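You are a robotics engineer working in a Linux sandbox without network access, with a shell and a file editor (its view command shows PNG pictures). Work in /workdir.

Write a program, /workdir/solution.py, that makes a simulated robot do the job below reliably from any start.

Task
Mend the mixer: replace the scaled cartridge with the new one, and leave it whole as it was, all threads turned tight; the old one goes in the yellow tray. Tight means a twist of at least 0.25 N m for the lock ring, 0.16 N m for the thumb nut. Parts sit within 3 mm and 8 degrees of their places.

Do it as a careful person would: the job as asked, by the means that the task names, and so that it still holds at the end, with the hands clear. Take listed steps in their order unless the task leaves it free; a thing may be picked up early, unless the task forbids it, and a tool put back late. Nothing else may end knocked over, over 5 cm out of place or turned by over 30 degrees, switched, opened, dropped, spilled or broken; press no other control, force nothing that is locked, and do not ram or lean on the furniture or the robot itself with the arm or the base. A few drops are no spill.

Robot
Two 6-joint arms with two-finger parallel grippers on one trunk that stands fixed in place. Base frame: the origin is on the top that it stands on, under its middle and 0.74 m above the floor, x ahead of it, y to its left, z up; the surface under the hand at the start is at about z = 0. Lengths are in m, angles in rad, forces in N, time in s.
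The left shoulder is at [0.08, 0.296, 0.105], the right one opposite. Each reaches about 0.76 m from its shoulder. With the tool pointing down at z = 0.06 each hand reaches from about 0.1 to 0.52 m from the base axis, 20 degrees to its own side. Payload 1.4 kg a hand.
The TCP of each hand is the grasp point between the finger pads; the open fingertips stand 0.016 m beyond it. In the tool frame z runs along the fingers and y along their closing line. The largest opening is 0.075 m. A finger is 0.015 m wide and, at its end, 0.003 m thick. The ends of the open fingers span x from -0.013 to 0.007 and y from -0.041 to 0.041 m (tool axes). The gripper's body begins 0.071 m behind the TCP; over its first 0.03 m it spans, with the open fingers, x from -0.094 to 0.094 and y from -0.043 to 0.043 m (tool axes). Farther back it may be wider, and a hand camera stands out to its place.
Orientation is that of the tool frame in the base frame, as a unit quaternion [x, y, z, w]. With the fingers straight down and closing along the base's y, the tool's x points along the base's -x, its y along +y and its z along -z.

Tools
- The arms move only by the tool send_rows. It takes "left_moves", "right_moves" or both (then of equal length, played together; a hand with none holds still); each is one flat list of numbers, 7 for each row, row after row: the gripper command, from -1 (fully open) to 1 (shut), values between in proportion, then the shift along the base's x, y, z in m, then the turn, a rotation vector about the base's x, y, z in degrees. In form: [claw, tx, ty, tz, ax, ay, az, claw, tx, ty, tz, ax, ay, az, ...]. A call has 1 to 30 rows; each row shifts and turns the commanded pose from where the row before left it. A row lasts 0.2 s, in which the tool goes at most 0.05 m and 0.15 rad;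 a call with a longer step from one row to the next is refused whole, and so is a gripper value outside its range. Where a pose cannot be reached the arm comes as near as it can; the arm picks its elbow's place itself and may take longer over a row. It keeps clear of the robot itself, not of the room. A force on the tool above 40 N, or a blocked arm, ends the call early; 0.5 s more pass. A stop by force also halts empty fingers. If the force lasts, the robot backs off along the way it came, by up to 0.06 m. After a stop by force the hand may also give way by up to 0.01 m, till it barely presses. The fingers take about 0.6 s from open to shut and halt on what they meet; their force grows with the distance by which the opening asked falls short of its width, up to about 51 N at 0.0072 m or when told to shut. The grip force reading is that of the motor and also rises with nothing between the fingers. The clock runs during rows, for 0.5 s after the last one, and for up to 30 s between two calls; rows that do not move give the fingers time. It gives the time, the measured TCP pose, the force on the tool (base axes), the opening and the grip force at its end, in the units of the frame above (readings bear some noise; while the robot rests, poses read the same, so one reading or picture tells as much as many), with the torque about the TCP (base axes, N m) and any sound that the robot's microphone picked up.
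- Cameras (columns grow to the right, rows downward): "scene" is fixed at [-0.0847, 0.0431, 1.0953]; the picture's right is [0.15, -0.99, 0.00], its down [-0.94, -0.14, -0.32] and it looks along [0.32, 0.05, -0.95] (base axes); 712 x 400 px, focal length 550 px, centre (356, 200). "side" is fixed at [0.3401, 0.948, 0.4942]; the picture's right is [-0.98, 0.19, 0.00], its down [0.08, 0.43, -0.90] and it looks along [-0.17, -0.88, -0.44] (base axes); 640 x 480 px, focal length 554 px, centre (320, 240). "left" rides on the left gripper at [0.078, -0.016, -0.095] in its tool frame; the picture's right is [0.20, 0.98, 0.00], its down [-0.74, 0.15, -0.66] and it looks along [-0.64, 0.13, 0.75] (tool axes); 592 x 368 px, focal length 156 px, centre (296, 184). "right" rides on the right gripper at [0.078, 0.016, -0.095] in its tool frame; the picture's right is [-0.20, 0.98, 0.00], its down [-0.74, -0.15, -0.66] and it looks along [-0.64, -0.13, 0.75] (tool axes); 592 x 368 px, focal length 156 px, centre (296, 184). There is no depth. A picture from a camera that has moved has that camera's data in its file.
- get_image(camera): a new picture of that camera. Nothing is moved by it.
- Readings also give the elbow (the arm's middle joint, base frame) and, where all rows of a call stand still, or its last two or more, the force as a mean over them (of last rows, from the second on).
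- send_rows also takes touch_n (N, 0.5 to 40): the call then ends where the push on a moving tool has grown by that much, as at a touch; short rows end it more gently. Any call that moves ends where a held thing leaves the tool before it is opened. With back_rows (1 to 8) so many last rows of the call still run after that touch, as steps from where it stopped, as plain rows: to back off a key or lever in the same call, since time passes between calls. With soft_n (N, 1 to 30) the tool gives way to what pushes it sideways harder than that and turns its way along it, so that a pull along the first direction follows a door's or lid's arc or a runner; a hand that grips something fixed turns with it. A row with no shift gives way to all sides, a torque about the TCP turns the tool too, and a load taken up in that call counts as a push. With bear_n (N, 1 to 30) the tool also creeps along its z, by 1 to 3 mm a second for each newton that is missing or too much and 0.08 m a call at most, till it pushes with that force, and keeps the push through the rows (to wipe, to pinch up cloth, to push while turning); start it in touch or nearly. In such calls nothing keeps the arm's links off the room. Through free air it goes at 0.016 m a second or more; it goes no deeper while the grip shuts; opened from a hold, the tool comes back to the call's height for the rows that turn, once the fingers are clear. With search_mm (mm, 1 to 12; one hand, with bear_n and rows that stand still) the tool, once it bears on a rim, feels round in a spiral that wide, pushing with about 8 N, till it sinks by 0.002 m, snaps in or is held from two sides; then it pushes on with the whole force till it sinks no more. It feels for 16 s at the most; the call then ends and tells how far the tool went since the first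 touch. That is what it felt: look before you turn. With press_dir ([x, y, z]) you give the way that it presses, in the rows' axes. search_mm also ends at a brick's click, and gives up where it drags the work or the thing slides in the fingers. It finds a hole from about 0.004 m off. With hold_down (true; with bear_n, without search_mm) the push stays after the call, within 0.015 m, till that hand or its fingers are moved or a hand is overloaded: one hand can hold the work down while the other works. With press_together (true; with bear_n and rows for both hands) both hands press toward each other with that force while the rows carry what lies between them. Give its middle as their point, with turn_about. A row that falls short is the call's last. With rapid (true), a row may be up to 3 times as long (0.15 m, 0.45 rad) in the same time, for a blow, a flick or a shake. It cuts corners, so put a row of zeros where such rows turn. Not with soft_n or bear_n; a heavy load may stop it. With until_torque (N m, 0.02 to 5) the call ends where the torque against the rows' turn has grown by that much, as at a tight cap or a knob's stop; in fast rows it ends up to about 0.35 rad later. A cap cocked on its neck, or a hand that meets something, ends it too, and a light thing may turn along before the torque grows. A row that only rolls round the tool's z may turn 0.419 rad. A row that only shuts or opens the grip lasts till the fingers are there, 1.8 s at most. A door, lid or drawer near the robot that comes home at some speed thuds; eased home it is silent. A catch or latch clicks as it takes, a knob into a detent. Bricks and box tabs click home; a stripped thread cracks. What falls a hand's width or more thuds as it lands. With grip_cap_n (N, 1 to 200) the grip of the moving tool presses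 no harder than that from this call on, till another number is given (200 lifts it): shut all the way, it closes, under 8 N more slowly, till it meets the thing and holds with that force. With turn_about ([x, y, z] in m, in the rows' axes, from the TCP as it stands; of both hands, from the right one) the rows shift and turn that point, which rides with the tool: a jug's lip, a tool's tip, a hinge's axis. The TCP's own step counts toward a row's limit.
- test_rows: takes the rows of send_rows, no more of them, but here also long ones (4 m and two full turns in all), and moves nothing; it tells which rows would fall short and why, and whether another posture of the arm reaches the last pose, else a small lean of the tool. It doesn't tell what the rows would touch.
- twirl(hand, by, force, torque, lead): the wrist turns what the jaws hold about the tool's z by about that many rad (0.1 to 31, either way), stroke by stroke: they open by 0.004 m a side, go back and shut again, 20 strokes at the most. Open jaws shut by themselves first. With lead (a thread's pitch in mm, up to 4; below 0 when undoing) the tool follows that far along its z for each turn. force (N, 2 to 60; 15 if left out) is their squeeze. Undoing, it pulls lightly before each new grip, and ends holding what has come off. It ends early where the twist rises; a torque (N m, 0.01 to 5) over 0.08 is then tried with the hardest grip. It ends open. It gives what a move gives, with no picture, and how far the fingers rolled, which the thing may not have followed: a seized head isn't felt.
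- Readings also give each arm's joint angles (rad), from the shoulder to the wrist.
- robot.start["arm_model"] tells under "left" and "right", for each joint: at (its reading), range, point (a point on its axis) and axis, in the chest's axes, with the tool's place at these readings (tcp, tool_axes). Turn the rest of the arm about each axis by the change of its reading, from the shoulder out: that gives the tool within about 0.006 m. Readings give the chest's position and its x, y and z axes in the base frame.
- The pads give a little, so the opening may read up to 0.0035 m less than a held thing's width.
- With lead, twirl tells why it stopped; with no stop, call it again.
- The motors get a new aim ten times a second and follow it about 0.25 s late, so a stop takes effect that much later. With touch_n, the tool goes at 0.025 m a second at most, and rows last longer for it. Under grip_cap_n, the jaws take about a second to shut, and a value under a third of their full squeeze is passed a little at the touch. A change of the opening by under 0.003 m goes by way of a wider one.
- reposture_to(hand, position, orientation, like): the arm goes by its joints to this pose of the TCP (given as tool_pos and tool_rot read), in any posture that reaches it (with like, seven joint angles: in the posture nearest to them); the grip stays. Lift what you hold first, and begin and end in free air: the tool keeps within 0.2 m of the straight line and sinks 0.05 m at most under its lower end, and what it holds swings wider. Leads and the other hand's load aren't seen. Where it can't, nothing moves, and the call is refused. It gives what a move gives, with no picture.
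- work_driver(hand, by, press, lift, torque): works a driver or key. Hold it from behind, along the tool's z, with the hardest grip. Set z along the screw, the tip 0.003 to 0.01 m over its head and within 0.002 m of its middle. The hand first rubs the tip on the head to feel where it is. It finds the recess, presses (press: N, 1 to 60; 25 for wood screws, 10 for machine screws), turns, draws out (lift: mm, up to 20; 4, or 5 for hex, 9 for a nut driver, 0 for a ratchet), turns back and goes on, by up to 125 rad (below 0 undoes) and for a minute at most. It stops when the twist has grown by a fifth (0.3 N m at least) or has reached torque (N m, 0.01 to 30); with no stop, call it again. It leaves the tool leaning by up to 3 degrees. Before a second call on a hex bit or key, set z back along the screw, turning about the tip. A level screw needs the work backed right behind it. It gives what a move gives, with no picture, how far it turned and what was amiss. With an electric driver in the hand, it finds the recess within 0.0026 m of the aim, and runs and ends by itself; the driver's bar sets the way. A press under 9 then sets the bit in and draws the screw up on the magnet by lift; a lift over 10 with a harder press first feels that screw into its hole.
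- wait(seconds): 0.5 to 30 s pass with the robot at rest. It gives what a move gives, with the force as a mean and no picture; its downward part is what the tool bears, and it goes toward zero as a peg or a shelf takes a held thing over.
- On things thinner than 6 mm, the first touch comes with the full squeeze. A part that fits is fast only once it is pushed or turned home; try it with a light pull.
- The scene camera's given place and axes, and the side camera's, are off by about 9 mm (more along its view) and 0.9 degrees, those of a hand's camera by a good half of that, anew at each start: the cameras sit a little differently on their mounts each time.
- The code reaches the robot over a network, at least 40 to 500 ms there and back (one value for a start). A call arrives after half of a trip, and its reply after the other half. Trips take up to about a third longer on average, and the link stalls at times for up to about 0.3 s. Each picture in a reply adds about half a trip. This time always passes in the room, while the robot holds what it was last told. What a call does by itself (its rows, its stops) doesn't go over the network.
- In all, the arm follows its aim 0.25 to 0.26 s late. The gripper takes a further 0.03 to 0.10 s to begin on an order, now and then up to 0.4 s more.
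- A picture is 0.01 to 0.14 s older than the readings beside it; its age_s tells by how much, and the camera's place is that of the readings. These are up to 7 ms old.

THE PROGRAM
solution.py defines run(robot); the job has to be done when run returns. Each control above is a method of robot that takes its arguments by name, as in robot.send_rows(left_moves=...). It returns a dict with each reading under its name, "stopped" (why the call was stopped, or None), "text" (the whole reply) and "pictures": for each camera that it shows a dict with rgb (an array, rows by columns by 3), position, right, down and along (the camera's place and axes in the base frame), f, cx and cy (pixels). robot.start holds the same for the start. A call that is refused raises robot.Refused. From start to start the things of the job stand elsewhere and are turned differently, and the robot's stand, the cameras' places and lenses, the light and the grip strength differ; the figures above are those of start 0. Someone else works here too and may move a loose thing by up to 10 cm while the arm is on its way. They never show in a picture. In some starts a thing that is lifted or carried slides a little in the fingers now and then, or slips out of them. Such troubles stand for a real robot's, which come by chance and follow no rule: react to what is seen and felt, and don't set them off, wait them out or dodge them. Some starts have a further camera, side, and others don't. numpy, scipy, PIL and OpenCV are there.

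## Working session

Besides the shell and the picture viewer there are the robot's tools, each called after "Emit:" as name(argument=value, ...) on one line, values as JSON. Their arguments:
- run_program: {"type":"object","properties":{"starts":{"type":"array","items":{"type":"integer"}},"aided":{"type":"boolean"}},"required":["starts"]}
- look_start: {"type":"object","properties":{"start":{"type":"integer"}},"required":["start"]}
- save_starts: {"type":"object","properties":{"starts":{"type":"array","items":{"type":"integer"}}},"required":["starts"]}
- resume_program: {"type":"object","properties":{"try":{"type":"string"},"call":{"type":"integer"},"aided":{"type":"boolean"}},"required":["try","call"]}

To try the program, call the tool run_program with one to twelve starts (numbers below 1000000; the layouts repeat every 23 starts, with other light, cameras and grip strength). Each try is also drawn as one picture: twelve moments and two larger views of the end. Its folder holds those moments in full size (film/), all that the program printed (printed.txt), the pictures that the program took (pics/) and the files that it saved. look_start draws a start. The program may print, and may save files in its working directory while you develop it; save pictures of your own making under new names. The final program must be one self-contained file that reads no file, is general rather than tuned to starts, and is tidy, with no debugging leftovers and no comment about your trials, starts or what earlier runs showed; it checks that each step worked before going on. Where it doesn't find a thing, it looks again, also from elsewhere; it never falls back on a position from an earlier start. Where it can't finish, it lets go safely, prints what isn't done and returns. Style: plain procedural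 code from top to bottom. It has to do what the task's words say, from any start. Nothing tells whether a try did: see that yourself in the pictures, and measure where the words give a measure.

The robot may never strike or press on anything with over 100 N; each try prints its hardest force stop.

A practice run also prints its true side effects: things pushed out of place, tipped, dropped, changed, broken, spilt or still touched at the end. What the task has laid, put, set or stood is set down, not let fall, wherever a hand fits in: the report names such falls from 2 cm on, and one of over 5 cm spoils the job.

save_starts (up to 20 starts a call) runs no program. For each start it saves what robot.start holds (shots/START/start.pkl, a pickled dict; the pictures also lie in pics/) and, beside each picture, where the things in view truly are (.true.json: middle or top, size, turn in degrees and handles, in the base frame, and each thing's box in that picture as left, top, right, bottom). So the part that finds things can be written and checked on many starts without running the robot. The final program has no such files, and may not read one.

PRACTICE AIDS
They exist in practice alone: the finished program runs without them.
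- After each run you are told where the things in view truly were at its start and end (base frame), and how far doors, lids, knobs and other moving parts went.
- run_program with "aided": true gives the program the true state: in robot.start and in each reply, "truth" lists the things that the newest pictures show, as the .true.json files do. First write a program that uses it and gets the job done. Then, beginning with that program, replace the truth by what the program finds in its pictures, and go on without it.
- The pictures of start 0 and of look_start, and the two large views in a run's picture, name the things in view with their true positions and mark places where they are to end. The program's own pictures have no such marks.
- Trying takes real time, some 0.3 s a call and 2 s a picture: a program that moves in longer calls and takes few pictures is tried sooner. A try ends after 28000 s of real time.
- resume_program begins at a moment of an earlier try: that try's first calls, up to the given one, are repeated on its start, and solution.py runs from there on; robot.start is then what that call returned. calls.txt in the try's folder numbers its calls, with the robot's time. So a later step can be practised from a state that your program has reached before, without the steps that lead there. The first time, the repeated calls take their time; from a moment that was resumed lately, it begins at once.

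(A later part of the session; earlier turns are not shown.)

```bash
cd /workdir && cat src/2_see.py
```

```text
# ---------------------------------------------------------------- shapes
# A shape is a list of convex pieces, each given by points on it.

def lathe(*profile, count=40):
    a = np.arange(count) * 2 * np.pi / count
    return np.vstack([np.c_[r * np.cos(a), r * np.sin(a), np.full(count, z)] for r, z in profile])


def box(xs, ys, zs, rounding=0):
    corners = np.array([[x, y, z] for x in np.add(xs, [rounding, -rounding])
                        for y in np.add(ys, [rounding, -rounding]) for z in np.add(zs, [rounding, -rounding])])
    if not rounding:
        return corners
    ball = lathe(*[(np.cos(e), np.sin(e)) for e in np.linspace(-np.pi / 2, np.pi / 2, 13)], count=16)
    return (corners[:, None] + rounding * ball).reshape(-1, 3)


def placed(shape, position, axes):
    return [piece @ axes.T + position for piece in shape]


def top(shape):
    return np.vstack(shape)[:, 2].max()


def fingers(width):
    """Both fingers in the hand's frame."""
    levels = [box((-.0048, .0071), (-.0001, .0027), (-.001, -.001)),
              box((-.0274, .0068), (.0006, .0075), (-.027, -.027)),
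              box((-.0545, .007), (.0027, .0197), (-.057, -.057))]
    return [(np.vstack(levels[k:k + 2]) + [0, width / 2, 0]) * [1, side, 1] for side in (1, -1) for k in (0, 1)]


PALM = box((-.058, .04), (-.094, .094), (-.13, -.078))
CAMERA_PLACE = np.array([.078, -.016, -.1091])
CAMERA_AXES = turn(deg([-34.335, -27.945, 74.696]))
TRUNK = [lathe((.06, 0), (.06, .02), count=12), lathe((.025, 0), (.025, 1), count=12)]

# The mixer, from the foot of its axis, with the spout along -x.
PLATE = box((-.0498, .0552), (-.085, .085), (.0008, .0228), .0074)
ON_PLATE = [lathe((.030, .018), (.028, .093), (.022, .104)), box((-.1, 0), (-.014, .014), (.05, .082)),
            box((-.013, .013), (-.108, -.088), (0, .004)), box((-.013, .013), (.088, .108), (0, .004))]

# Its parts, each from the foot of its own axis.
BARREL = lathe((.0173, 0), (.0173, .035))
LUG = box((-.02, -.016), (-.002, .002), (.028, .035))
NECK = [lathe((.0129, .035), (.0129, .0403)), lathe((.0097, .04), (.0097, .0563))]
SPINDLE = [box((-.0044, .0044), (-.0044, .0044), (.0563, .0678)), lathe((.0026, .06), (.0026, .0843), count=16)]
CARTRIDGE = [BARREL, LUG] + NECK + SPINDLE
RING_SHAPE = [lathe((.0239, 0), (.0239, .0146), (.0226, .016))]
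COLLAR_SHAPE = [lathe((.0147, 0), (.0147, .009))]
DOME_SHAPE = [lathe((.0265, 0), (.0265, .0185), (.0195, .033))]
HANDLE_SHAPE = [lathe((.016, 0), (.016, .02)), box((-.08, 0), (-.011, .011), (.013, .02))]
DOTS = [lathe((.0029, .02), count=16) + [-.0682, side, 0] for side in (-.004, .004)]
NUT_SHAPE = [lathe((.0125, 0), (.0125, .016))]
TRAY = [box((-.065, .065), (-.05, .05), (.007, .025))]
DROOP = deg(4)                       # of the handle without its nut


def form(solid, faces, grip, width, gap, tilt=0, slope=0, signs=(), mark=None, keyed=False):
    """One way for a part to rest, tipped over by `tilt` degrees about its y axis.

    faces: outlines that pictures show well, with their colours; signs: details that tell this form from
    the others; grip: where the fingertips go; width: what they then read; gap: how far they open for it."""
    axes = turn([0, deg(tilt), 0])
    lift = -UP * (np.vstack(solid) @ axes.T)[:, 2].min()
    faces, signs = ([(placed(shape, lift, axes), colour) for shape, colour in group] for group in (faces, signs))
    oblong = tilt == 90 or solid is HANDLE_SHAPE
    return SimpleNamespace(solid=placed(solid, lift, axes), faces=faces, signs=signs, mark=mark or faces[0][1],
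                           grip=axes @ grip + lift, width=width, gap=gap, tilt=deg(tilt), slope=deg(slope),
                           oblong=oblong, keyed=keyed or oblong)


def describe(name, seat, entry, forms, thread=None):
    """seat: the part's height in the mixer; entry: the height at which it must be well centred."""
    return SimpleNamespace(name=name, seat=seat, entry=entry, forms=forms, thread=thread)


def hole(radius, z):
    return [([lathe((radius, z), count=20)], "hole")]


OLD, NEW = (describe(name, .070, .110, [
    form(CARTRIDGE, [(CARTRIDGE, "any"), (SPINDLE, "yellow")], (0, 0, .046), .0187, .04, mark=mark, keyed=True),
    form([BARREL] + NECK + SPINDLE, [([BARREL] + NECK + SPINDLE, "any")], (.004, 0, .022), .035, .06, 90, mark=mark)])
    for name, mark in (("old cartridge", "tan"), ("new cartridge", "blue")))
RING = describe("lock ring", .093, .119, [
    form(RING_SHAPE, [(RING_SHAPE, "yellow")], (0, 0, .006), .047, .07, signs=hole(.0125, .016)),
    form(RING_SHAPE, [(RING_SHAPE, "yellow")], (0, 0, .009), .047, .07, 180, signs=hole(.0125, .014)),
    form(RING_SHAPE, [(RING_SHAPE, "yellow")], (.004, 0, .008), .047, .07, 90)],
    SimpleNamespace(angle=deg(1080), length=.005, swing=deg(80), clutch=22, snug=.14, tight=.42))
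COLLAR = describe("limit collar", .112, .131, [
    form(COLLAR_SHAPE, [(COLLAR_SHAPE, "reddish")], (0, 0, .003), .0285, .05, mark="red"),
    form(COLLAR_SHAPE, [(COLLAR_SHAPE, "reddish")], (.004, 0, .0045), .0285, .05, 90, mark="red")])
DOME = describe("cover dome", .092, .116, [
    form(DOME_SHAPE, [([lathe((.0193, .033))], "chrome")], (0, 0, .006), .0525, .075, signs=hole(.0105, .033)),
    form(DOME_SHAPE, [([lathe((.0263, 0))], "chrome")], (0, 0, .012), .0525, .075, 180)])
HANDLE = describe("handle", .126, .162, [
    form(HANDLE_SHAPE, [([lathe((.0162, .0197)), box((-.0787, 0), (-.0104, .0104), (.017, .019))], "chrome"),
                        (DOTS[:1], "blue"), (DOTS[1:], "red")], (-.028, 0, .009), .0215, .045, slope=11,
         signs=[(DOTS[:1], "blue"), (DOTS[1:], "red")]),
    form(HANDLE_SHAPE, [([lathe((.016, 0)), box((-.0787, -.012), (-.0104, .0104), (.013, .014))], "chrome")],
         (-.055, 0, .018), .0215, .045, 180)])
NUT = describe("thumb nut", .146, .162, [
    form(NUT_SHAPE, [([lathe((.0122, .0137), (.0107, .016))], "chrome")], (0, 0, .006), .024, .045),
    form(NUT_SHAPE, [([lathe((.0122, 0))], "chrome")], (0, 0, .009), .024, .045, 180, signs=hole(.0027, 0)),
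    form(NUT_SHAPE, [([box((-.0085, -.0075), (-.0095, .0095), (0, .0155))], "chrome")], (.004, 0, .008), .024, .045, 90)],
    SimpleNamespace(angle=deg(1400), length=.004, swing=deg(55), clutch=28, snug=.1, tight=.3))
PARTS = [OLD, NEW, RING, COLLAR, DOME, HANDLE, NUT]


def mixer(estimate=None):
    x, y, yaw = (now.estimate if estimate is None else estimate)[8:LASTING]
    return np.array([x, y, 0]), spin(yaw)


def on_plate(estimate=None):
    fitted = [piece + UP * part.seat for part in now.fitted for piece in part.form.solid]
    return placed(ON_PLATE + fitted, *mixer(estimate))


def in_hand():
    """All that rides on the hand, in its frame."""
    held = placed(now.held.part.form.solid, now.held.position, now.held.axes) if now.held else []
    return fingers(opening()) + [PALM] + held


# ---------------------------------------------------------------- colours
# Pictures are divided by the table's colour, which takes out exposure and colour cast.

def hues(rgb):
    r, g, b = np.moveaxis(np.log(np.maximum(rgb, 0) + .1), -1, 0)
    return r - g, b - g, rgb[..., 1]


def balanced(rgb):
    rgb = np.asarray(rgb, np.float32)
    small = cv2.blur(rgb, (5, 5))[::4, ::4].reshape(-1, 3)
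    greenness = small[:, 1] / (small[:, 0] + 15)
    table = np.median(small[greenness >= np.percentile(greenness, 85)], axis=0)
    table = np.median(small[coloured(small / table, "table")], axis=0)
    return rgb / table


def coloured(rgb, colour):
    red, blue, light = hues(rgb)
    if colour == "table":
        return (np.abs(red) < .13) & (np.abs(blue) < .2)
    if colour == "any":
        return ~coloured(rgb, "table")
    if colour == "white":
        return (red > .1) & (red < .5) & (blue > .03) & (blue < .45) & (light > 1.15)
    if colour == "dark":
        return (red > .05) & (light < .85)
    if colour == "hole":
        return (light < .9) | coloured(rgb, "table")
    if colour == "tan":
        return (red > .2) & (blue < .1)
    if colour == "chrome":
        return (red > .13) & (red < .7) & (blue > -.35)
    if colour == "reddish":
        return red > .13
    if colour == "red":
        return (red > .65) & (red + blue > .35)
    if colour == "blue":
        return (blue > .4) & (blue - red > .4)
    return (blue < -.4) & (red > .1) & (red + blue < .35)


def edge_strength(slope, colour):
    """How strongly a change of the channels speaks for leaving the colour."""
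    if colour in ("any", "chrome", "reddish", "red"):
        return np.linalg.norm(slope, axis=-1)
    return slope @ {"white": [-.5, 0, -.5], "dark": [.3, .6, .1], "hole": [.8, .2, 0],
                    "blue": [0, .7, -.7], "yellow": [-.6, 0, .6]}[colour]


# ---------------------------------------------------------------- cameras

def take_picture():
    picture = now.robot.get_image(camera="left")["pictures"]["left"]
    return SimpleNamespace(rgb=balanced(picture["rgb"]), f=picture["f"],
                           centre=np.array([picture["cx"], picture["cy"]]) - .5)


def view_from(picture, position, axes, hidden, mount=None):
    """A picture with the camera's place for a pose of the hand, and the shapes that block its view."""
    mount = now.mount if mount is None else mount
    return SimpleNamespace(rgb=picture.rgb, f=picture.f, centre=picture.centre,
                           position=position + axes @ (CAMERA_PLACE + mount[:3]),
                           axes=axes @ turn(mount[3:]) @ CAMERA_AXES, hidden=hidden)


def look(hidden=()):
    return view_from(take_picture(), *hand(), placed(in_hand(), *hand()) + list(hidden))


def project(view, points):
    local = (points - view.position) @ view.axes
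    return view.f * local[..., :2] / np.maximum(local[..., 2:], 1e-3) + view.centre


def in_front(view, piece):
    """A convex piece without what lies behind the camera."""
    depth = ((piece - view.position) @ view.axes[:, 2:]) - .01
    ahead = depth[:, 0] > 0
    share = depth[ahead, None] / (depth[ahead, None] - depth[~ahead])
    return np.vstack([piece[ahead], (piece[ahead, None] * (1 - share) + piece[~ahead] * share).reshape(-1, 3)])


def cover(view, shape, margin=0):
    """Mask of the pixels that a shape covers."""
    mask = np.zeros(view.rgb.shape[:2], np.uint8)
    for piece in shape:
        pixels = np.round(project(view, in_front(view, piece)) * 8).astype(np.int32)
        if len(pixels):
            cv2.fillConvexPoly(mask, cv2.convexHull(pixels), 1, shift=3)
    return cv2.dilate(mask, disc(margin))


def sample(image, pixels, method=cv2.INTER_LINEAR):
    pixels = np.atleast_3d(pixels.T).T.astype(np.float32)
    return cv2.remap(image, pixels[..., 0], pixels[..., 1], method)


# ---------------------------------------------------------------- maps of the table

CELL = .002
GRID = np.stack(np.meshgrid(np.arange(-.2, .75, CELL), np.arange(-.4, .95, CELL), [0.], indexing="ij"), -1)[:, :, 0]


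def cells(points):
    """The row and column of GRID under points."""
    index = np.round((points - GRID[0, 0])[..., :2] / CELL).astype(int)
    return tuple(np.moveaxis(np.clip(index, 0, np.subtract(GRID.shape[:2], 1)), -1, 0))


def distances(point):
    return np.linalg.norm((GRID - point)[..., :2], axis=2)


def disc(radius):
    return cv2.getStructuringElement(cv2.MORPH_ELLIPSE, (2 * radius + 1,) * 2)


def from_above(view, colour, z):
    """For each cell of GRID at the height z: 1 if it shows the colour, 0 if not, and 0.5 if it is not seen."""
    mask = (coloured(view.rgb, colour) - .5) * (cover(view, view.hidden, 2) == 0)
    return sample(mask.astype(np.float32), project(view, GRID + UP * z)) + .5


def relief(shape):
    """The height of a shape over each cell of GRID, and -1 beside it."""
    heights = np.full(GRID.shape[:2], -1, np.float32)
    for piece in sorted(shape, key=lambda piece: piece[:, 2].max()):
        corners = np.column_stack(cells(piece)[::-1]).astype(np.int32)
        cv2.fillConvexPoly(heights, cv2.convexHull(corners), float(piece[:, 2].max()))
    return heights


def likeness(own, foreign, shape):
    """For each cell, how well one map is filled under the shape and the other empty around it (up to 1)."""
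    half = int(np.abs(np.vstack(shape)[:, :2]).max() / CELL) + 9
    inside = np.uint8(relief(placed(shape, GRID[half, half], np.eye(3)))[:2 * half + 1, :2 * half + 1] > -1)
    around = cv2.dilate(inside, disc(7)) - cv2.dilate(inside, disc(3))
    return cv2.filter2D(own, -1, inside / inside.sum()) - cv2.filter2D(foreign, -1, around / around.sum())


def peaks(scores, count):
    """The best few (score, place on the table, index of the map) in several maps of scores."""
    best, which = np.max(scores, 0), np.argmax(scores, 0)
    for _ in range(count):
        cell = np.unravel_index(best.argmax(), best.shape)
        yield best[cell], GRID[cell], which[cell]
        cv2.circle(best, (int(cell[1]), int(cell[0])), 10, -9, -1)


# ---------------------------------------------------------------- fitting outlines

def outline(view, shape):
    """Visible spots on a shape's outline: each lies between two of its points and has a normal."""
    height, width = view.rgb.shape[:2]
    pixels = [project(view, piece) for piece in shape]
    hulls = [cv2.convexHull(p.astype(np.float32), returnPoints=False)[:, 0] for p in pixels]
    sides = [np.roll(p[h], -1, 0) - p[h] for p, h in zip(pixels, hulls)]
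    lengths = [np.linalg.norm(s, axis=1) + 1e-9 for s in sides]
    normals = [np.c_[s[:, 1], -s[:, 0]] / n[:, None] for s, n in zip(sides, lengths)]
    mask, spots, first = cover(view, view.hidden, 2), [], 0
    for k, hull in enumerate(hulls):
        along = np.r_[0, np.cumsum(lengths[k])]
        marks = np.arange(1e-10, along[-1], max(1.7, along[-1] / 400))
        side = np.searchsorted(along, marks) - 1
        i, j, n = hull[side], np.roll(hull, -1)[side], normals[k][side]
        blend = ((marks - along[side]) / lengths[k][side])[:, None]
        at = project(view, shape[k][i] * (1 - blend) + shape[k][j] * blend)
        shown = (at > 4).all(1) & (at < [width - 5, height - 5]).all(1)
        shown &= sample(mask, at, cv2.INTER_NEAREST)[0] == 0
        for other in set(range(len(shape))) - {k}:
            reach = (pixels[other][hulls[other]] * normals[other]).sum(1)
            shown &= ((at + n) @ normals[other].T - reach).max(1) > .7
        spots.append([v[shown] for v in (i + first, j + first, blend, n, at)])
        first += len(shape[k])
    return [np.concatenate(column) for column in zip(*spots)]


def match_outline(view, shape, colour, reach):
    """Pair the spots of the outline with edges of the colour up to `reach` pixels from them."""
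    i, j, blend, normal, at = outline(view, shape)
    if not len(i):
        return (i, j, blend, normal, at), 0
    steps = np.arange(-reach - 3, reach + 3.01, .25)
    pixels = at[:, None] + steps[:, None] * normal[:, None]
    tangent = np.c_[-normal[:, 1], normal[:, 0]][:, None]
    rgb = sum(sample(view.rgb, pixels + side * tangent, cv2.INTER_CUBIC) for side in (-.7, 0, .7)) / 3
    fall = edge_strength(4 * gaussian_filter1d(rgb, 2., axis=1, order=1), colour)
    inside = coloured(rgb, colour)
    edge = (fall >= np.roll(fall, 1, 1)) & (fall > np.roll(fall, -1, 1)) & np.roll(inside, 7, 1)
    edge &= np.roll(coloured(rgb, "table") if colour == "white" else ~inside | (colour in ("dark", "hole")), -10, 1)
    strength = (fall * edge)[:, 12:-12]
    best, rows = strength.argmax(1) + 12, np.arange(len(i))
    before, peak, after = fall[rows, best - 1], fall[rows, best], fall[rows, best + 1]
    offset = steps[best] + .125 * (before - after) / np.minimum(before - 2 * peak + after, -1e-6)
    found = strength.max(1) > .035
    return [v[found] for v in (i, j, blend, normal, at + offset[:, None] * normal)], len(i)


def misfit(view, shape, pairs):
    i, j, blend, normal, edge = pairs
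    points = np.vstack(shape)
    return ((project(view, points[i] * (1 - blend) + points[j] * blend) - edge) * normal).sum(1)


def share_seen(view, shape, colour):
    """How much of an outline the picture shows where it is expected; one half if it is too small to tell."""
    pairs, visible = match_outline(view, shape, colour, 2)
    return (np.abs(misfit(view, shape, pairs)) < 1.5).sum() / visible if visible > 7 else .5


def fit_outline(scene, start, covariance, reaches):
    """Adjust the numbers x until shapes fit their pictures; scene(x) lists (view, shape, colour).

    Gives x, its covariance, and the number and share of the visible spots that fit."""
    x, weight = start, np.linalg.inv(np.linalg.cholesky(covariance))
    for reach in reaches:
        matches = [match_outline(*seen, reach) for seen in scene(x)]

        def misfits(x):
            return np.concatenate([misfit(view, shape, m[0]) for (view, shape, _), m in zip(scene(x), matches)])

        def residuals(x):
            r = misfits(x) / (.3 + .15 * reach)
            return np.r_[1.5 * np.sign(r) * np.sqrt(np.log1p(r * r)), weight @ (x - start)]

        result = least_squares(residuals, x, x_scale=.01, ftol=1e-4)
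        x = result.x
    count = int((np.abs(misfits(x)) < 1).sum())
    return SimpleNamespace(x=x, covariance=np.linalg.inv(result.jac.T @ result.jac),
                           count=count, share=count / max(sum(m[1] for m in matches), 1))
```

```bash
cd /workdir && cat src/3_find.py
```

```text
# ---------------------------------------------------------------- finding the mixer

def station(azimuth, radius=TRAVEL_RADIUS):
    """A pose to look at the table from, clear of everything on it."""
    azimuth = np.clip(azimuth, deg(-58), deg(110))
    return around_arm(radius, azimuth, TRAVEL_HEIGHT), tool_axes(azimuth)


def calibrate_camera():
    """Find how the camera sits on the hand from the outlines of the fingers."""
    shots = []
    for width in (.03, FULL_OPENING):
        grip(width)
        shots.append((take_picture(), opening()))
    roots = [box((-.06, .01), (-.07, .07), (-.07, -.047))]
    fit = fit_outline(lambda x: [(view_from(picture, np.zeros(3), np.eye(3), roots, x), fingers(width), "dark")
                                 for picture, width in shots],
                      np.zeros(6), np.diag([.004] * 3 + [.005] * 3) ** 2, (14, 10, 6, 3, 2, 1.5))
    if fit.share > .5:
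        now.mount = fit.x
    return fit.share > .5


def locate(picture=None, reaches=(6, 3, 2, 1.5), share=.4):
    """Improve the estimate of the arm's errors and the mixer's place from the outline of its plate."""
    picture, own = picture or take_picture(), in_hand()

    def scene(x):
        pose = hand(estimate=x)
        return [(view_from(picture, *pose, placed(own, *pose) + on_plate(x)), placed([PLATE], *mixer(x)), "white")]

    covariance = np.diag(ESTIMATE_SPREAD ** 2)
    covariance[:LASTING, :LASTING] = now.covariance[:LASTING, :LASTING]
    fit = fit_outline(scene, np.r_[now.estimate[:LASTING], np.zeros(6)], covariance, reaches)
    good = fit.count > 40 and fit.share > share
    if good:
        now.estimate, now.covariance = fit.x, fit.covariance
    return good


def spot_mixer():
    """Look for the white plate in one picture."""
    view, yaws = look(), deg(np.arange(-40, 41, 5))
    white = from_above(view, "white", PLATE[:, 2].max())
    scores = [likeness(white, white, placed([PLATE], np.zeros(3), spin(yaw))) - (distances(now.foot) > .45)
              for yaw in yaws]
    for score, place, which in peaks(scores, 3):
        now.estimate[8:LASTING] = *place[:2], yaws[which]
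        if score > .45 and locate(view, (20, 14, 8, 4, 2, 1.5), .7):
            return True
    return False


def find_mixer():
    for azimuth, radius in ((-28, .2), (-5, .26), (-50, .26), (-15, .17), (25, .22)):
        travel(*station(deg(azimuth), radius))
        if spot_mixer():
            break
    else:
        raise Stuck("the mixer is not to be seen")
    azimuth, seen = azimuth_of(mixer()[0]), 0
    for outward, sideways, roll, lean in ((-.02, 0, 0, 13), (-.04, -.06, 40, 18), (.02, 0, 0, 24),
                                          (-.07, .12, -40, 18), (-.05, 0, 50, 18), (0, 0, -45, 16)):
        travel(mixer()[0] + spin(azimuth) @ [outward, sideways, .2], tool_axes(azimuth + deg(roll), deg(lean)))
        seen += locate(reaches=(10, 6, 3, 2, 1.5))
    if seen < 3:
        raise Stuck("the mixer's plate is not seen well enough")


def bearing(sightings, marks):
    """The turn about its axis at which a part's blue marks fit the pictures, and how they stand out.

    sightings: (view, the part's position)."""
    yaws = deg(np.arange(-180, 180))
    points = marks @ np.swapaxes(turn(UP * yaws[:, None]), 1, 2)
    score = np.zeros(len(yaws))
    for view, position in sightings:
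        pixels = project(view, points + position)
        blue = np.maximum(sample(view.rgb, pixels) @ [0, -1.3, 1], 0).mean(1)
        shown = sample(cover(view, view.hidden, 1), pixels).max(1) == 0
        score += shown * np.maximum(blue - np.maximum(np.roll(blue, 16), np.roll(blue, -16)), 0)
    score = gaussian_filter1d(score, 3, mode="wrap")
    return yaws[score.argmax()], score.max()


# ---------------------------------------------------------------- finding things on the table

def resting(form, position, yaw):
    """The pose of a part that rests on the table; the handle tips onto its lever."""
    return position + UP * form.solid[0][:, 0].max() * np.sin(form.slope), spin(yaw) @ turn([0, -form.slope, 0])


def fixtures():
    return TRUNK + placed([PLATE[::9]], *mixer()) + on_plate() + [lathe((.08, 0), (.08, .1)) + now.foot]


def loose_things(but=None):
    parts = [piece for part in PARTS if part.place and part is not but for piece in placed(part.form.solid, *part.place)]
    return parts + (placed(TRAY, *now.tray) if now.tray else [])


def fit_form(form, picture, start, covariance):
    """Fit x, y, z, turn and apparent size of a part that rests on the table. None if it is not there."""
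    view = view_from(picture, *hand(), placed(in_hand(), *hand()) + on_plate())

    def scene(x, faces=form.faces):
        position, axes = resting(form, x[:3], x[3])
        return [(view, placed(shape, position, axes * (1 + x[4])), colour) for shape, colour in faces]

    fit = fit_outline(scene, start, covariance, (6, 4, 2.5, 1.5))
    fit.form, fit.view = form, view
    fit.score = fit.share + sum(share_seen(*seen) - .5 for seen in scene(fit.x, form.signs))
    return fit if fit.share > .2 and fit.count > 7 else None


def search(part, form, picture):
    """Look for a part in one picture, best near its last known place. Gives a fit or None."""
    shape = form.faces[0][0][:None if form.oblong else 1]
    view, height = view_from(picture, *hand(), placed(in_hand(), *hand()) + fixtures()), np.vstack(shape)[:, 2].mean()
    own = cv2.morphologyEx(from_above(view, form.mark, height), cv2.MORPH_CLOSE, disc(8))
    foreign = from_above(view, "any", height)
    yaws = deg(np.arange(0, 360, 10)) if form.oblong else [0]
    doubt = 9. * (distances(now.foot) > .65) + .5 * (relief(loose_things(part)) > -1)
    if part.place:
        doubt += distances(part.place[0])
    scores = [likeness(own, foreign, placed(shape, np.zeros(3), spin(yaw))) - doubt for yaw in yaws]
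    spread, fits = np.diag([.01, .01, .004, .15 if form.oblong else 1e-4, .015]) ** 2, []
    for score, place, which in peaks(scores, 3):
        fit = score > .25 and fit_form(form, picture, np.r_[place[:2], 0, yaws[which], 0], spread)
        if fit:
            fit.rank = score + fit.share
            fits.append(fit)
    return max(fits, key=lambda fit: fit.rank, default=None)


def track(fit, picture):
    """Improve a fit with a new picture. None if the part is no longer there."""
    drift = np.diag([.001, .001, .0004, .005 * fit.form.oblong, .003]) ** 2
    return fit_form(fit.form, picture, fit.x, fit.covariance + drift)


def adopt(part, fit):
    part.form, part.place = fit.form, resting(fit.form, fit.x[:3], fit.x[3])


def find(part, forms):
    """Look for a part from where it should be in view, then from all around."""
    first = azimuth_of(part.place[0]) if part.place else deg(-55)
    around = sorted(deg([-55, -20, 20, 60, 100]), key=lambda azimuth: abs(azimuth - first))
    for azimuth, radius in zip([first, first + .4, first - .4] + around, [.25, .2, .26, .2, .26, .2, .26, .2]):
        travel(*station(azimuth, radius))
        picture = take_picture()
        fits = [fit for fit in (search(part, form, picture) for form in forms) if fit and fit.rank > .8]
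        if fits:
            return adopt(part, max(fits, key=lambda fit: fit.rank))
    raise Mishap(f"the {part.name} is not to be seen")


def close_views(part, forms):
    """Up to three poses of the hand just over a part, which see it from different sides."""
    position, axes = part.place
    yaw, lean = choose_grip(part)
    middle, lean = position + axes @ part.form.grip, np.clip(lean, LEAN, deg(29))
    yaw = azimuth_of(middle) + np.clip(wrap(heading(axes) + yaw - azimuth_of(middle)), -deg(45), deg(45))
    turns = [tool_axes(yaw + side, lean) for side in deg([0, -60, 60])]
    heights, point = surroundings(part, .012), at_height(middle, max(top(form.solid) for form in forms) + .022)
    while point[2] < TRAVEL_HEIGHT - .02 and not all(clear(point, r, part.form.gap, heights) for r in turns):
        point[2] += .02
    turns = [r for r in turns if clear(point, r, part.form.gap, heights) and reachable(point, r)]
    return [(point, r) for r in turns or [tool_axes(azimuth_of(middle), max(lean, deg(21)))]]


def inspect(part, forms):
    """Find a part and look at it closely. Gives the fit of the best of these forms, or None if it has gone."""
    find(part, forms)
    fits, scores, views = None, np.zeros(len(forms)), []
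    for pose in close_views(part, forms):
        (swivel if fits else travel)(*pose)
        picture = take_picture()
        fits = [track(fits[k], picture) if fits and fits[k] else search(part, form, picture)
                for k, form in enumerate(forms)]
        scores += [fit.score if fit else 0 for fit in fits]
        views += [(fits[0].view, fits[0].x[:3])] if fits[0] else []
    fit = fits[scores.argmax()]
    if fit and fit.form is NEW.forms[0]:
        for view, position in views:
            view.hidden += placed(NECK + SPINDLE, position, np.eye(3))
        fit.x[3], _ = bearing(views, box((-.0194, -.0184), (-.0008, .0008), (.035, .035)))
        fit.covariance[3, 3] = deg(5) ** 2
    if fit:
        adopt(part, fit)
    return fit


def see_tray():
    """Look for the tray in one picture, and note its place if it is there."""
    yellow, yaws = from_above(look(on_plate()), "yellow", TRAY[0][:, 2].mean()), deg(np.arange(0, 180, 10))
    scores = [likeness(yellow, yellow, placed(TRAY, np.zeros(3), spin(yaw))) - (distances(now.foot) > .72)
              for yaw in yaws]
    score, place, which = next(peaks(scores, 1))
    if score > .45:
        now.tray = place, spin(yaws[which])
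    return score > .45


def find_tray():
    for azimuth in deg([-55, -35, -15, 15, 50]):
        travel(*station(azimuth))
        if see_tray():
            return
    raise Stuck("the yellow tray is not to be seen")


def free_spot(footprint):
    """A place on the free side of the arm with room around some points (their x pointing away from the arm)."""
    for azimuth, least in zip(deg([75, 95, 55, 75]), (.035, .035, .035, .015)):
        travel(*station(azimuth))
        free = cv2.medianBlur(np.uint8(from_above(look(), "table", 0) > .6), 5)
        room = cv2.distanceTransform(free * (relief(fixtures() + loose_things()) < 0), cv2.DIST_L2, 5) * CELL
        options = []
        for radius in np.arange(.22, .37, .02):
            for angle in azimuth + deg(np.arange(-32, 33, 4)):
                spot = around_arm(radius, angle, 0)
                space = min(room[cells(footprint @ spin(angle).T + spot)].min(), .07)
                options.append((space - .02 * abs(radius - .28) - .002 * angle, spot))
        score, spot = max(options, key=lambda option: option[0])
        if score > least:
            return spot
    raise Stuck("there is no free place on the table")


# ---------------------------------------------------------------- choosing a grip

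LEANS = [LEAN, deg(21), deg(29), deg(37)]
LEAN_BACK = deg(-24)
UNFIT = 10


def surroundings(part, margin):
    """The height of all that the hand must keep clear of when it goes for a part, grown by a margin."""
    return cv2.dilate(relief(fixtures() + loose_things(part)), disc(round(margin / CELL))) + margin


def clear(position, axes, gap, heights):
    edges = [piece[:8] + (piece[8:] - piece[:8]) * t for piece in fingers(gap) for t in np.linspace(0, 1, 6)]
    points = np.vstack(edges + [lathe((.1, -.085), (.07, -.085), (.04, -.085), (.1, -.15))]) @ axes.T + position
    return np.all(points[:, 2] > heights[cells(points)])


def lean_for_tray():
    point = now.tray[0] + OLD.forms[0].grip
    return next((lean for lean in LEANS if all(reachable(at_height(point, z), tool_axes(azimuth_of(point), lean))
                                               for z in (point[2], .12))), LEANS[-1])


def awkwardness(part, yaw, lean):
    """How ill a grip, given relative to the part, suits what comes next. UNFIT means that it needs another."""
    if part.form.tilt:
        tips = lean in (LEAN_BACK, LEANS[-1]) and not (part.form.oblong and (yaw == 0) != (lean < 0))
        return 0 if tips else UNFIT
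    if part is OLD:
        return 0 if lean >= now.tray_lean else UNFIT
    roll = abs(wrap(heading(mixer()[1]) + yaw - azimuth_of(mixer()[0]))) * part.form.keyed
    return roll ** 2 if lean == LEAN and roll < deg(62) else UNFIT


def choose_grip(part):
    """The heading and lean of the hand relative to a part on the table."""
    form, (position, axes) = part.form, part.place
    point, costs = position + axes @ form.grip, {}
    wide, narrow = surroundings(part, .01), surroundings(part, .004)
    for lean in LEANS + [LEAN_BACK] * bool(form.tilt):
        for yaw in deg([0, 180] if form.oblong else np.arange(-180, 180, 10)):
            r = axes @ tool_axes(yaw, lean)
            cramped = 0 if clear(point, r, form.gap, wide) else 3 if clear(point, r, form.gap, narrow) else 30
            roll = wrap(heading(r) - azimuth_of(point))
            costs[yaw, lean] = roll ** 2 + 2 * abs(lean) + awkwardness(part, yaw, lean) + cramped
    for option in sorted(costs, key=costs.get):
        if reachable(point, axes @ tool_axes(*option)):
            return option
    raise Stuck(f"the {part.name} is out of reach")
```

```bash
cd /workdir && cat src/4_job.py
```

```text
# ---------------------------------------------------------------- holding parts

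def close_on(part, squeeze=FULL_GRIP, wider=.003):
    grip(0, squeeze)
    return -.003 < opening() - part.form.width < wider


def hold(part, position, axes):
    """Note that the fingers have a part that has this pose."""
    p, r = hand()
    if not part.form.keyed:
        axes = spin(heading(r))
    now.held = SimpleNamespace(part=part, width=opening(), position=r.T @ (position - p) * [1, 0, 1],
                               axes=r.T @ axes, turn=wrap(heading(r) - heading(axes)))
    part.place = None


def holding(position, axes):
    """The pose of the hand that gives the held part this pose."""
    r = axes @ now.held.axes.T
    return position - r @ now.held.position, r


def held_pose():
    p, r = hand()
    return p + r @ now.held.position, r @ now.held.axes


def let_go(gap):
    now.held = None
    relax()
    grip(gap)
    rise()


def set_down(position, axes, move=travel):
    """Lower the held part until it stands, and leave it there."""
    part, (p, r) = now.held.part, holding(position, axes)
    move(p + UP * .014, r)
    if not press_down(p, r):
        raise Stuck(f"there is nothing to set the {part.name} on")
    position, axes = held_pose()
    part.place = position, axes if part.form.keyed else np.eye(3)
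    let_go(part.form.gap)


def park(yaw=0):
    """Set the held part on a free spot, turned as nearly as can be by `yaw` from the line to the arm."""
    form = now.held.part.form
    yaw = (np.clip(wrap(yaw + now.held.turn), -deg(100), deg(100)) if form.keyed else 0) - now.held.turn
    spot = free_spot(np.vstack(form.solid) @ spin(yaw).T)
    set_down(*resting(form, spot, azimuth_of(spot) + yaw))


def feel_table(fit, position, axes):
    """Touch the table beside a part. That tells its height, which pictures confuse with its distance."""
    if press_down(position, axes):
        relax()
        p, r = hand()
        height = (np.vstack(fingers(opening())) @ r.T + p)[:, 2].min() - .0015
        gain = fit.covariance[2] / (fit.covariance[2, 2] + .0004 ** 2)
        fit.x, fit.covariance = fit.x + gain * (height - fit.x[2]), fit.covariance - np.outer(gain, fit.covariance[2])


def reach_for(part, fit):
    """Bring the open fingers around a part, watching it. Gives the grip, or None if the part has gone."""
    form, (yaw, lean) = part.form, choose_grip(part)

    def pose(height=0):
        position, axes = resting(form, fit.x[:3], fit.x[3])
        return position + axes @ form.grip + UP * height, axes @ tool_axes(yaw, lean)

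    swivel(*pose(top(form.solid) + .015 - form.grip[2]))
    fit = track(fit, take_picture())
    if not fit:
        return None
    go(*pose(.003), .008)
    if top(form.solid) < .05:
        feel_table(fit, *pose())
    nudge(*pose(), 3)
    fit = track(fit, take_picture())
    if not fit:
        return None
    adopt(part, fit)
    return yaw, lean


def pick_up(part):
    """Take a part from the table. True if the grip suits what is to be done with it."""
    for _ in range(3):
        rise()
        grip(part.form.gap)
        fit = inspect(part, [part.form])
        chosen = fit and reach_for(part, fit)
        if chosen and close_on(part):
            hold(part, *part.place)
            rise()
            return awkwardness(part, *chosen) < UNFIT
        grip(part.form.gap)
    raise Mishap(f"the {part.name} cannot be picked up")


def fetch(part):
    """Take a part from the table, moving it to a better spot first if need be."""
    for _ in range(3):
        if pick_up(part):
            return
        park(deg(80) if part.form.tilt else -azimuth_of(mixer()[0]) * (part is NEW))
    raise Mishap(f"there is no good grip on the {part.name}")


# ---------------------------------------------------------------- standing up what has fallen over

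def tip_upright():
    """Turn the held part as far as the wrist can, then pinch it lightly and roll it upright on the table."""
    part, up = now.held.part, now.held.axes[:, 2]
    way = np.sign(up[0])
    lean, roll = way * deg(35), -way * deg(80)
    r, pad = tool_axes(roll, lean), np.array([0, 0, -.004])
    points = (np.vstack(placed(part.form.solid, now.held.position, now.held.axes)) - pad) @ r.T
    left = part.form.tilt - np.arccos((r @ up)[2]) - deg(12)
    steps = int(left / deg(6)) + 1
    step, path = turn(-way * r[:, 1] * left / steps), [-UP * points[:, 2].min() - r @ pad]
    for _ in range(steps):
        edge = points[points[:, 2].argmin()]
        path.append(path[-1] + edge - step @ edge - UP * .003 / steps)
        points = points @ step.T
    path = np.array(path) - at_height((path[0] + path[-1]) / 2, 0)
    spot = free_spot(np.vstack([path, path[-1] + points]))
    axes = spin(azimuth_of(spot))
    path, r = path @ axes.T + spot, axes @ r
    travel(path[0] + UP * .014, r)
    press_down(path[0], r)
    now.held, part.place = None, (at_height(path[-1], 0), np.eye(3))
    grip(0, 5)
    path += UP * (hand()[0][2] - path[0][2] - .002)
    follow(through((point, r) for point in path))
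    let_go(FULL_OPENING)


def stand_up(part):
    """Find a part that may have fallen over, and leave it upright."""
    for _ in range(6):
        grip(FULL_OPENING)
        if inspect(part, part.forms):
            if not part.form.tilt:
                return
            fetch(part)
            tip_upright()
    raise Stuck(f"the {part.name} cannot be stood up")


# ---------------------------------------------------------------- working on the mixer

def centre(pose, tries=3):
    """Bring the hand to the pose that pose() gives, correcting by looks at the plate."""
    for _ in range(tries):
        locate()
        if apart(hand()[0], pose()[0]) < .0007 and abs(hand()[0][2] - pose()[0][2]) < .0015:
            return
        nudge(*pose())


def in_mixer(height, yaw=0):
    base, axes = mixer()
    return base + UP * height, axes @ spin(yaw)


def rest_height(part):
    """The height of a part in the mixer before it is screwed down."""
    return part.seat + (part.thread.length if part.thread else 0)


def handle_turn():
    found, blueness = bearing([(look(), in_mixer(HANDLE.seat - .003)[0])], (DOTS[0] + DOTS[0].mean(0)) / 2)
    return wrap(found - heading(mixer()[1])) if blueness > .04 else 0


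def grip_in_place(part, lean=LEAN, loose=False):
    """Grip a part on the mixer; a loose one may sit higher or askew. False if it is not there."""
    def seat():
        position, axes = in_mixer(rest_height(part), yaw)
        return position, axes @ turn([0, -DROOP * (part is HANDLE), 0])

    def pose(height):
        position, axes = seat()
        return position + axes @ part.form.grip + UP * height, axes @ tool_axes(roll, lean)

    yaw, roll = 0, 0 if part is HANDLE else azimuth_of(mixer()[0]) - heading(mixer()[1])
    grip(FULL_OPENING if loose else part.form.gap)
    travel(*pose(.03))
    locate()
    if part is HANDLE:
        yaw = np.clip(handle_turn(), -1, 1)
        go(*pose(.03))
    go(*pose(0), .008)
    centre(lambda: pose(0), 2)
    if close_on(part, wider=.02 if loose else .003):
        hold(part, *seat())
    return bool(now.held)


def lift_off():
    p, r = hand()
    go(p + UP * .02, r, .004)
    rise()


def comes_off():
    """Pull lightly at what the fingers have; if it stays, ease back."""
    (p, r), width = hand(), opening()
    go(p + UP * .011, r, .006)
    if hand()[0][2] > p[2] + .005 and opening() > width - .003:
        return True
    if opening() > width - .003:
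        go(p, r, .006)
    return False


def regrip(part, height, yaw, squeeze):
    """Open, turn the wrist back and grip a threaded part anew. Gives the point to turn about."""
    def point():
        return in_mixer(height)[0] + part.form.grip

    for _ in range(2):
        follow([part.form.gap] + arc(point(), heading(hand()[1]), yaw))
        centre(lambda: (point(), tool_axes(yaw)), 1)
        if close_on(part, squeeze):
            return point()
    part.place = mixer()
    now.fitted.remove(part)
    raise Mishap(f"the {part.name} is not on its thread")


def unscrew(part):
    thread, middle = part.thread, azimuth_of(mixer()[0])
    first, last = middle - thread.swing, middle + thread.swing
    grip(part.form.gap)
    travel(in_mixer(part.seat + .02)[0] + part.form.grip, tool_axes(middle))
    locate()
    go(in_mixer(part.seat)[0] + part.form.grip, tool_axes(middle), .008)
    for turned in np.arange(0, 2 * thread.angle, 2 * thread.swing):
        height = part.seat + thread.length * min(turned / thread.angle, 1)
        follow(arc(regrip(part, height, first, FULL_GRIP), first, last))
        lift = in_mixer(height)[0] - hand()[0]
        if turned > thread.angle / 2 and comes_off():
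            return hold(part, hand()[0] + lift, np.eye(3))
    raise Stuck(f"the {part.name} does not come off")


def take_off(part, lean=LEAN):
    if part.thread:
        unscrew(part)
    elif not grip_in_place(part, lean):
        raise Mishap(f"the {part.name} is not between the fingers")
    now.fitted.remove(part)
    lift_off()


def find_slot():
    """Turn the cartridge to and fro under a light push until its lug drops into the slot."""
    position, axes = held_pose()
    for yaw in deg([4, -4, 8, -8, 13, -13, 20, -20]):
        p, r = holding(position - UP * .007, spin(yaw) @ axes)
        go(p, r)
        if held_pose()[0][2] < position[2] - .002:
            press_down(p, r, p[2] - .012)
            return


def takes_thread(part):
    """Give the held part its first turn, and try it with a light pull."""
    held, now.held = now.held, None
    first = heading(hand()[1])
    follow(arc(hand()[0] - UP * .002, first, first - 2 * part.thread.swing))
    relax()
    loose = comes_off()
    now.held = held
    check_hold()
    return not loose


def is_seated(part):
    """Whether the held part, which has come to a stop, is in its place; it is helped over the last bit."""
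    def excess():
        return held_pose()[0][2] - rest_height(part)

    if part is NEW and .002 < excess() < .014:
        find_slot()
    if excess() < .008:
        press_down(*hand(), hand()[0][2] - .015, .014 if part is DOME else .009)
    relax()
    if part.thread:
        return excess() < .008 and takes_thread(part)
    return excess() < .0045


def lower_into_place(part):
    """Lower the held part onto its seat, trying a little to each side if it stops short."""
    yaw = 0 if part.form.keyed else azimuth_of(mixer()[0]) - heading(mixer()[1])
    yaw += part.thread.swing if part.thread else 0

    def pose(height):
        position, axes = holding(*in_mixer(height, yaw))
        return position + spin(heading(axes)) @ [*shift, 0], axes

    shift, above = (0, 0), TRAVEL_HEIGHT - part.form.grip[2]
    travel(*pose(above))
    centre(lambda: pose(above - .012), 2)
    for shift in .0018 * np.array([(0, 0), (-1, 0), (1, 0), (0, 1), (0, -1), (-2, 0), (2, 0)]):
        go(*pose(part.entry), .006)
        centre(lambda: pose(part.entry))
        press_down(*pose(part.seat), pose(part.seat - .012)[0][2])
        if is_seated(part):
            return
        p, r = hand()
        go(at_height(p, max(p[2], pose(part.entry)[0][2]) + .006), r, .005)
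    raise Mishap(f"the {part.name} does not go into its place")


def screw_down(part):
    """Turn a part down with a light grip that slips when it is snug, then tighten it with a hard one."""
    thread, middle = part.thread, azimuth_of(mixer()[0])
    first, last = middle + thread.swing, middle - thread.swing
    yaw, turned, idle = last, 2 * thread.swing, []
    while len(idle) < 6 or twist() < np.median(idle) + thread.snug:
        if turned > 1.6 * thread.angle:
            raise Stuck(f"the {part.name} does not come tight")
        if yaw < last + .01:
            yaw = first
            point = regrip(part, part.seat + thread.length * max(1 - turned / thread.angle, 0), yaw, thread.clutch)
        step = min(yaw - last, deg(40))
        follow(arc(point - UP * .001, yaw, yaw - step))
        yaw, turned = yaw - step, turned + step
        idle.append(twist())
    for _ in range(3):
        relax()
        point = regrip(part, part.seat, middle + deg(25), FULL_GRIP)
        for yaw in np.arange(middle + deg(23), last, -deg(2)):
            follow(through([(point, tool_axes(yaw))]))
            if twist() > np.median(idle) + thread.tight:
                return
    raise Stuck(f"the {part.name} does not come tight")


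def snap_home():
    """Press on the dome's top if it has not yet snapped on."""
    point, axes = in_mixer(DOME.seat + top(DOME_SHAPE))[0], tool_axes(azimuth_of(mixer()[0]))
    if "snap" not in now.heard:
        grip(.028)
        travel(point + UP * .012, axes)
        press_down(point, axes, point[2] - .006, .016)
        relax()
        if "snap" not in now.heard and hand()[0][2] > point[2] + .003:
            raise Mishap("the cover dome does not snap on")


# ---------------------------------------------------------------- the job

def remove(part):
    if part in now.fitted:
        take_off(part)
        park()


def discard(part):
    """Take the old cartridge out and stand it in the tray."""
    find_tray()
    now.tray_lean = lean_for_tray()
    if part in now.fitted:
        take_off(part, now.tray_lean)
    else:
        fetch(part)
    for _ in range(4):
        before = now.tray[0]
        axes = spin(azimuth_of(before) - now.held.turn)
        travel(*holding(before + UP * .04, axes))
        if not see_tray():
            find_tray()
        elif apart(now.tray[0], before) < .03:
            return set_down((before + now.tray[0]) / 2 + UP * .004, axes, go)
    raise Mishap("the yellow tray is not where it was seen")


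def put_on(part):
    fetch(part)
    now.heard = ""
    lower_into_place(part)
    now.held = None
    if part is DOME:
        let_go(part.form.gap)
        snap_home()
    now.fitted.append(part)
    if part.thread:
        screw_down(part)
    let_go(part.form.gap)


def straighten(part):
    """Turn the handle back over the spout if tightening the nut has dragged it along."""
    for _ in range(3):
        travel(in_mixer(TRAVEL_HEIGHT)[0] + mixer()[1] @ at_height(part.form.grip, 0), tool_axes(heading(mixer()[1])))
        locate()
        if abs(handle_turn()) < deg(4.5):
            return
        if grip_in_place(part):
            go(*holding(held_pose()[0], spin(heading(mixer()[1]) - heading(held_pose()[1])) @ held_pose()[1]))
        let_go(part.form.gap)
    raise Stuck("the handle does not stay over the spout")


def recover(part):
    """After a mishap, leave the part upright on the table, unless it is still in its place."""
    if not now.held:
        at_mixer = apart(hand()[0], mixer()[0]) < .06
        let_go(FULL_OPENING)
        if part in now.fitted:
            return
        if at_mixer and not part.form.tilt:
            part.place = at_height(hand()[0], 0), np.eye(3)
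            if not grip_in_place(part, loose=True):
                let_go(FULL_OPENING)
    if now.held:
        lift_off()
        park()
    stand_up(part)


def persist(step, part):
    for attempt in range(8):
        try:
            if attempt:
                recover(part)
            return step(part)
        except Mishap as mishap:
            print(f"Mishap: {mishap}.")
    raise Stuck(f"too many mishaps with the {part.name}")


def get_ready(robot):
    vars(now).update(robot=robot, estimate=ESTIMATE_START.copy(), covariance=np.diag(ESTIMATE_SPREAD ** 2),
                     mount=np.zeros(6), claw=-1., squeeze=FULL_GRIP, held=None, heard="", tray=None, tray_lean=LEAN,
                     fitted=[OLD, RING, COLLAR, DOME, HANDLE, NUT])
    for part in PARTS:
        part.form, part.place = part.forms[0], None
    read_model(robot.start)
    note_reading(robot.start)
    now.aim = now.q


def look_around():
    p, r = hand()
    go(at_height(p, .2), tool_axes(heading(r), deg(20)), .012)
    relax()
    reposture("right", [.2, -.44, .22], tool_axes(deg(-45), deg(20)))
    for azimuth in deg([70, 90, 50]):
        travel(*station(azimuth))
        if calibrate_camera():
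            break
    find_mixer()


def withdraw():
    """Put down whatever is still held, and move the open hand clear."""
    with suppress(Stuck, now.robot.Refused):
        if now.held:
            park()
    with suppress(Stuck, now.robot.Refused):
        if now.held:
            now.held = None
            press_down(*hand())
        let_go(FULL_OPENING)
        travel(*station(deg(70)))


def run(robot):
    steps = [(remove, part) for part in (NUT, HANDLE, DOME, COLLAR, RING)] + [(discard, OLD)]
    steps += [(put_on, part) for part in (NEW, RING, COLLAR, DOME, HANDLE, NUT)] + [(straighten, HANDLE)]
    get_ready(robot)
    try:
        look_around()
        while steps:
            persist(*steps[0])
            steps.pop(0)
        print("The mixer is mended.")
    except (Stuck, robot.Refused) as trouble:
        print(f"Stopped: {trouble}.")
        print("Not done:", ", ".join(f"{step.__name__.replace('_', ' ')} the {part.name}" for step, part in steps))
    withdraw()
```

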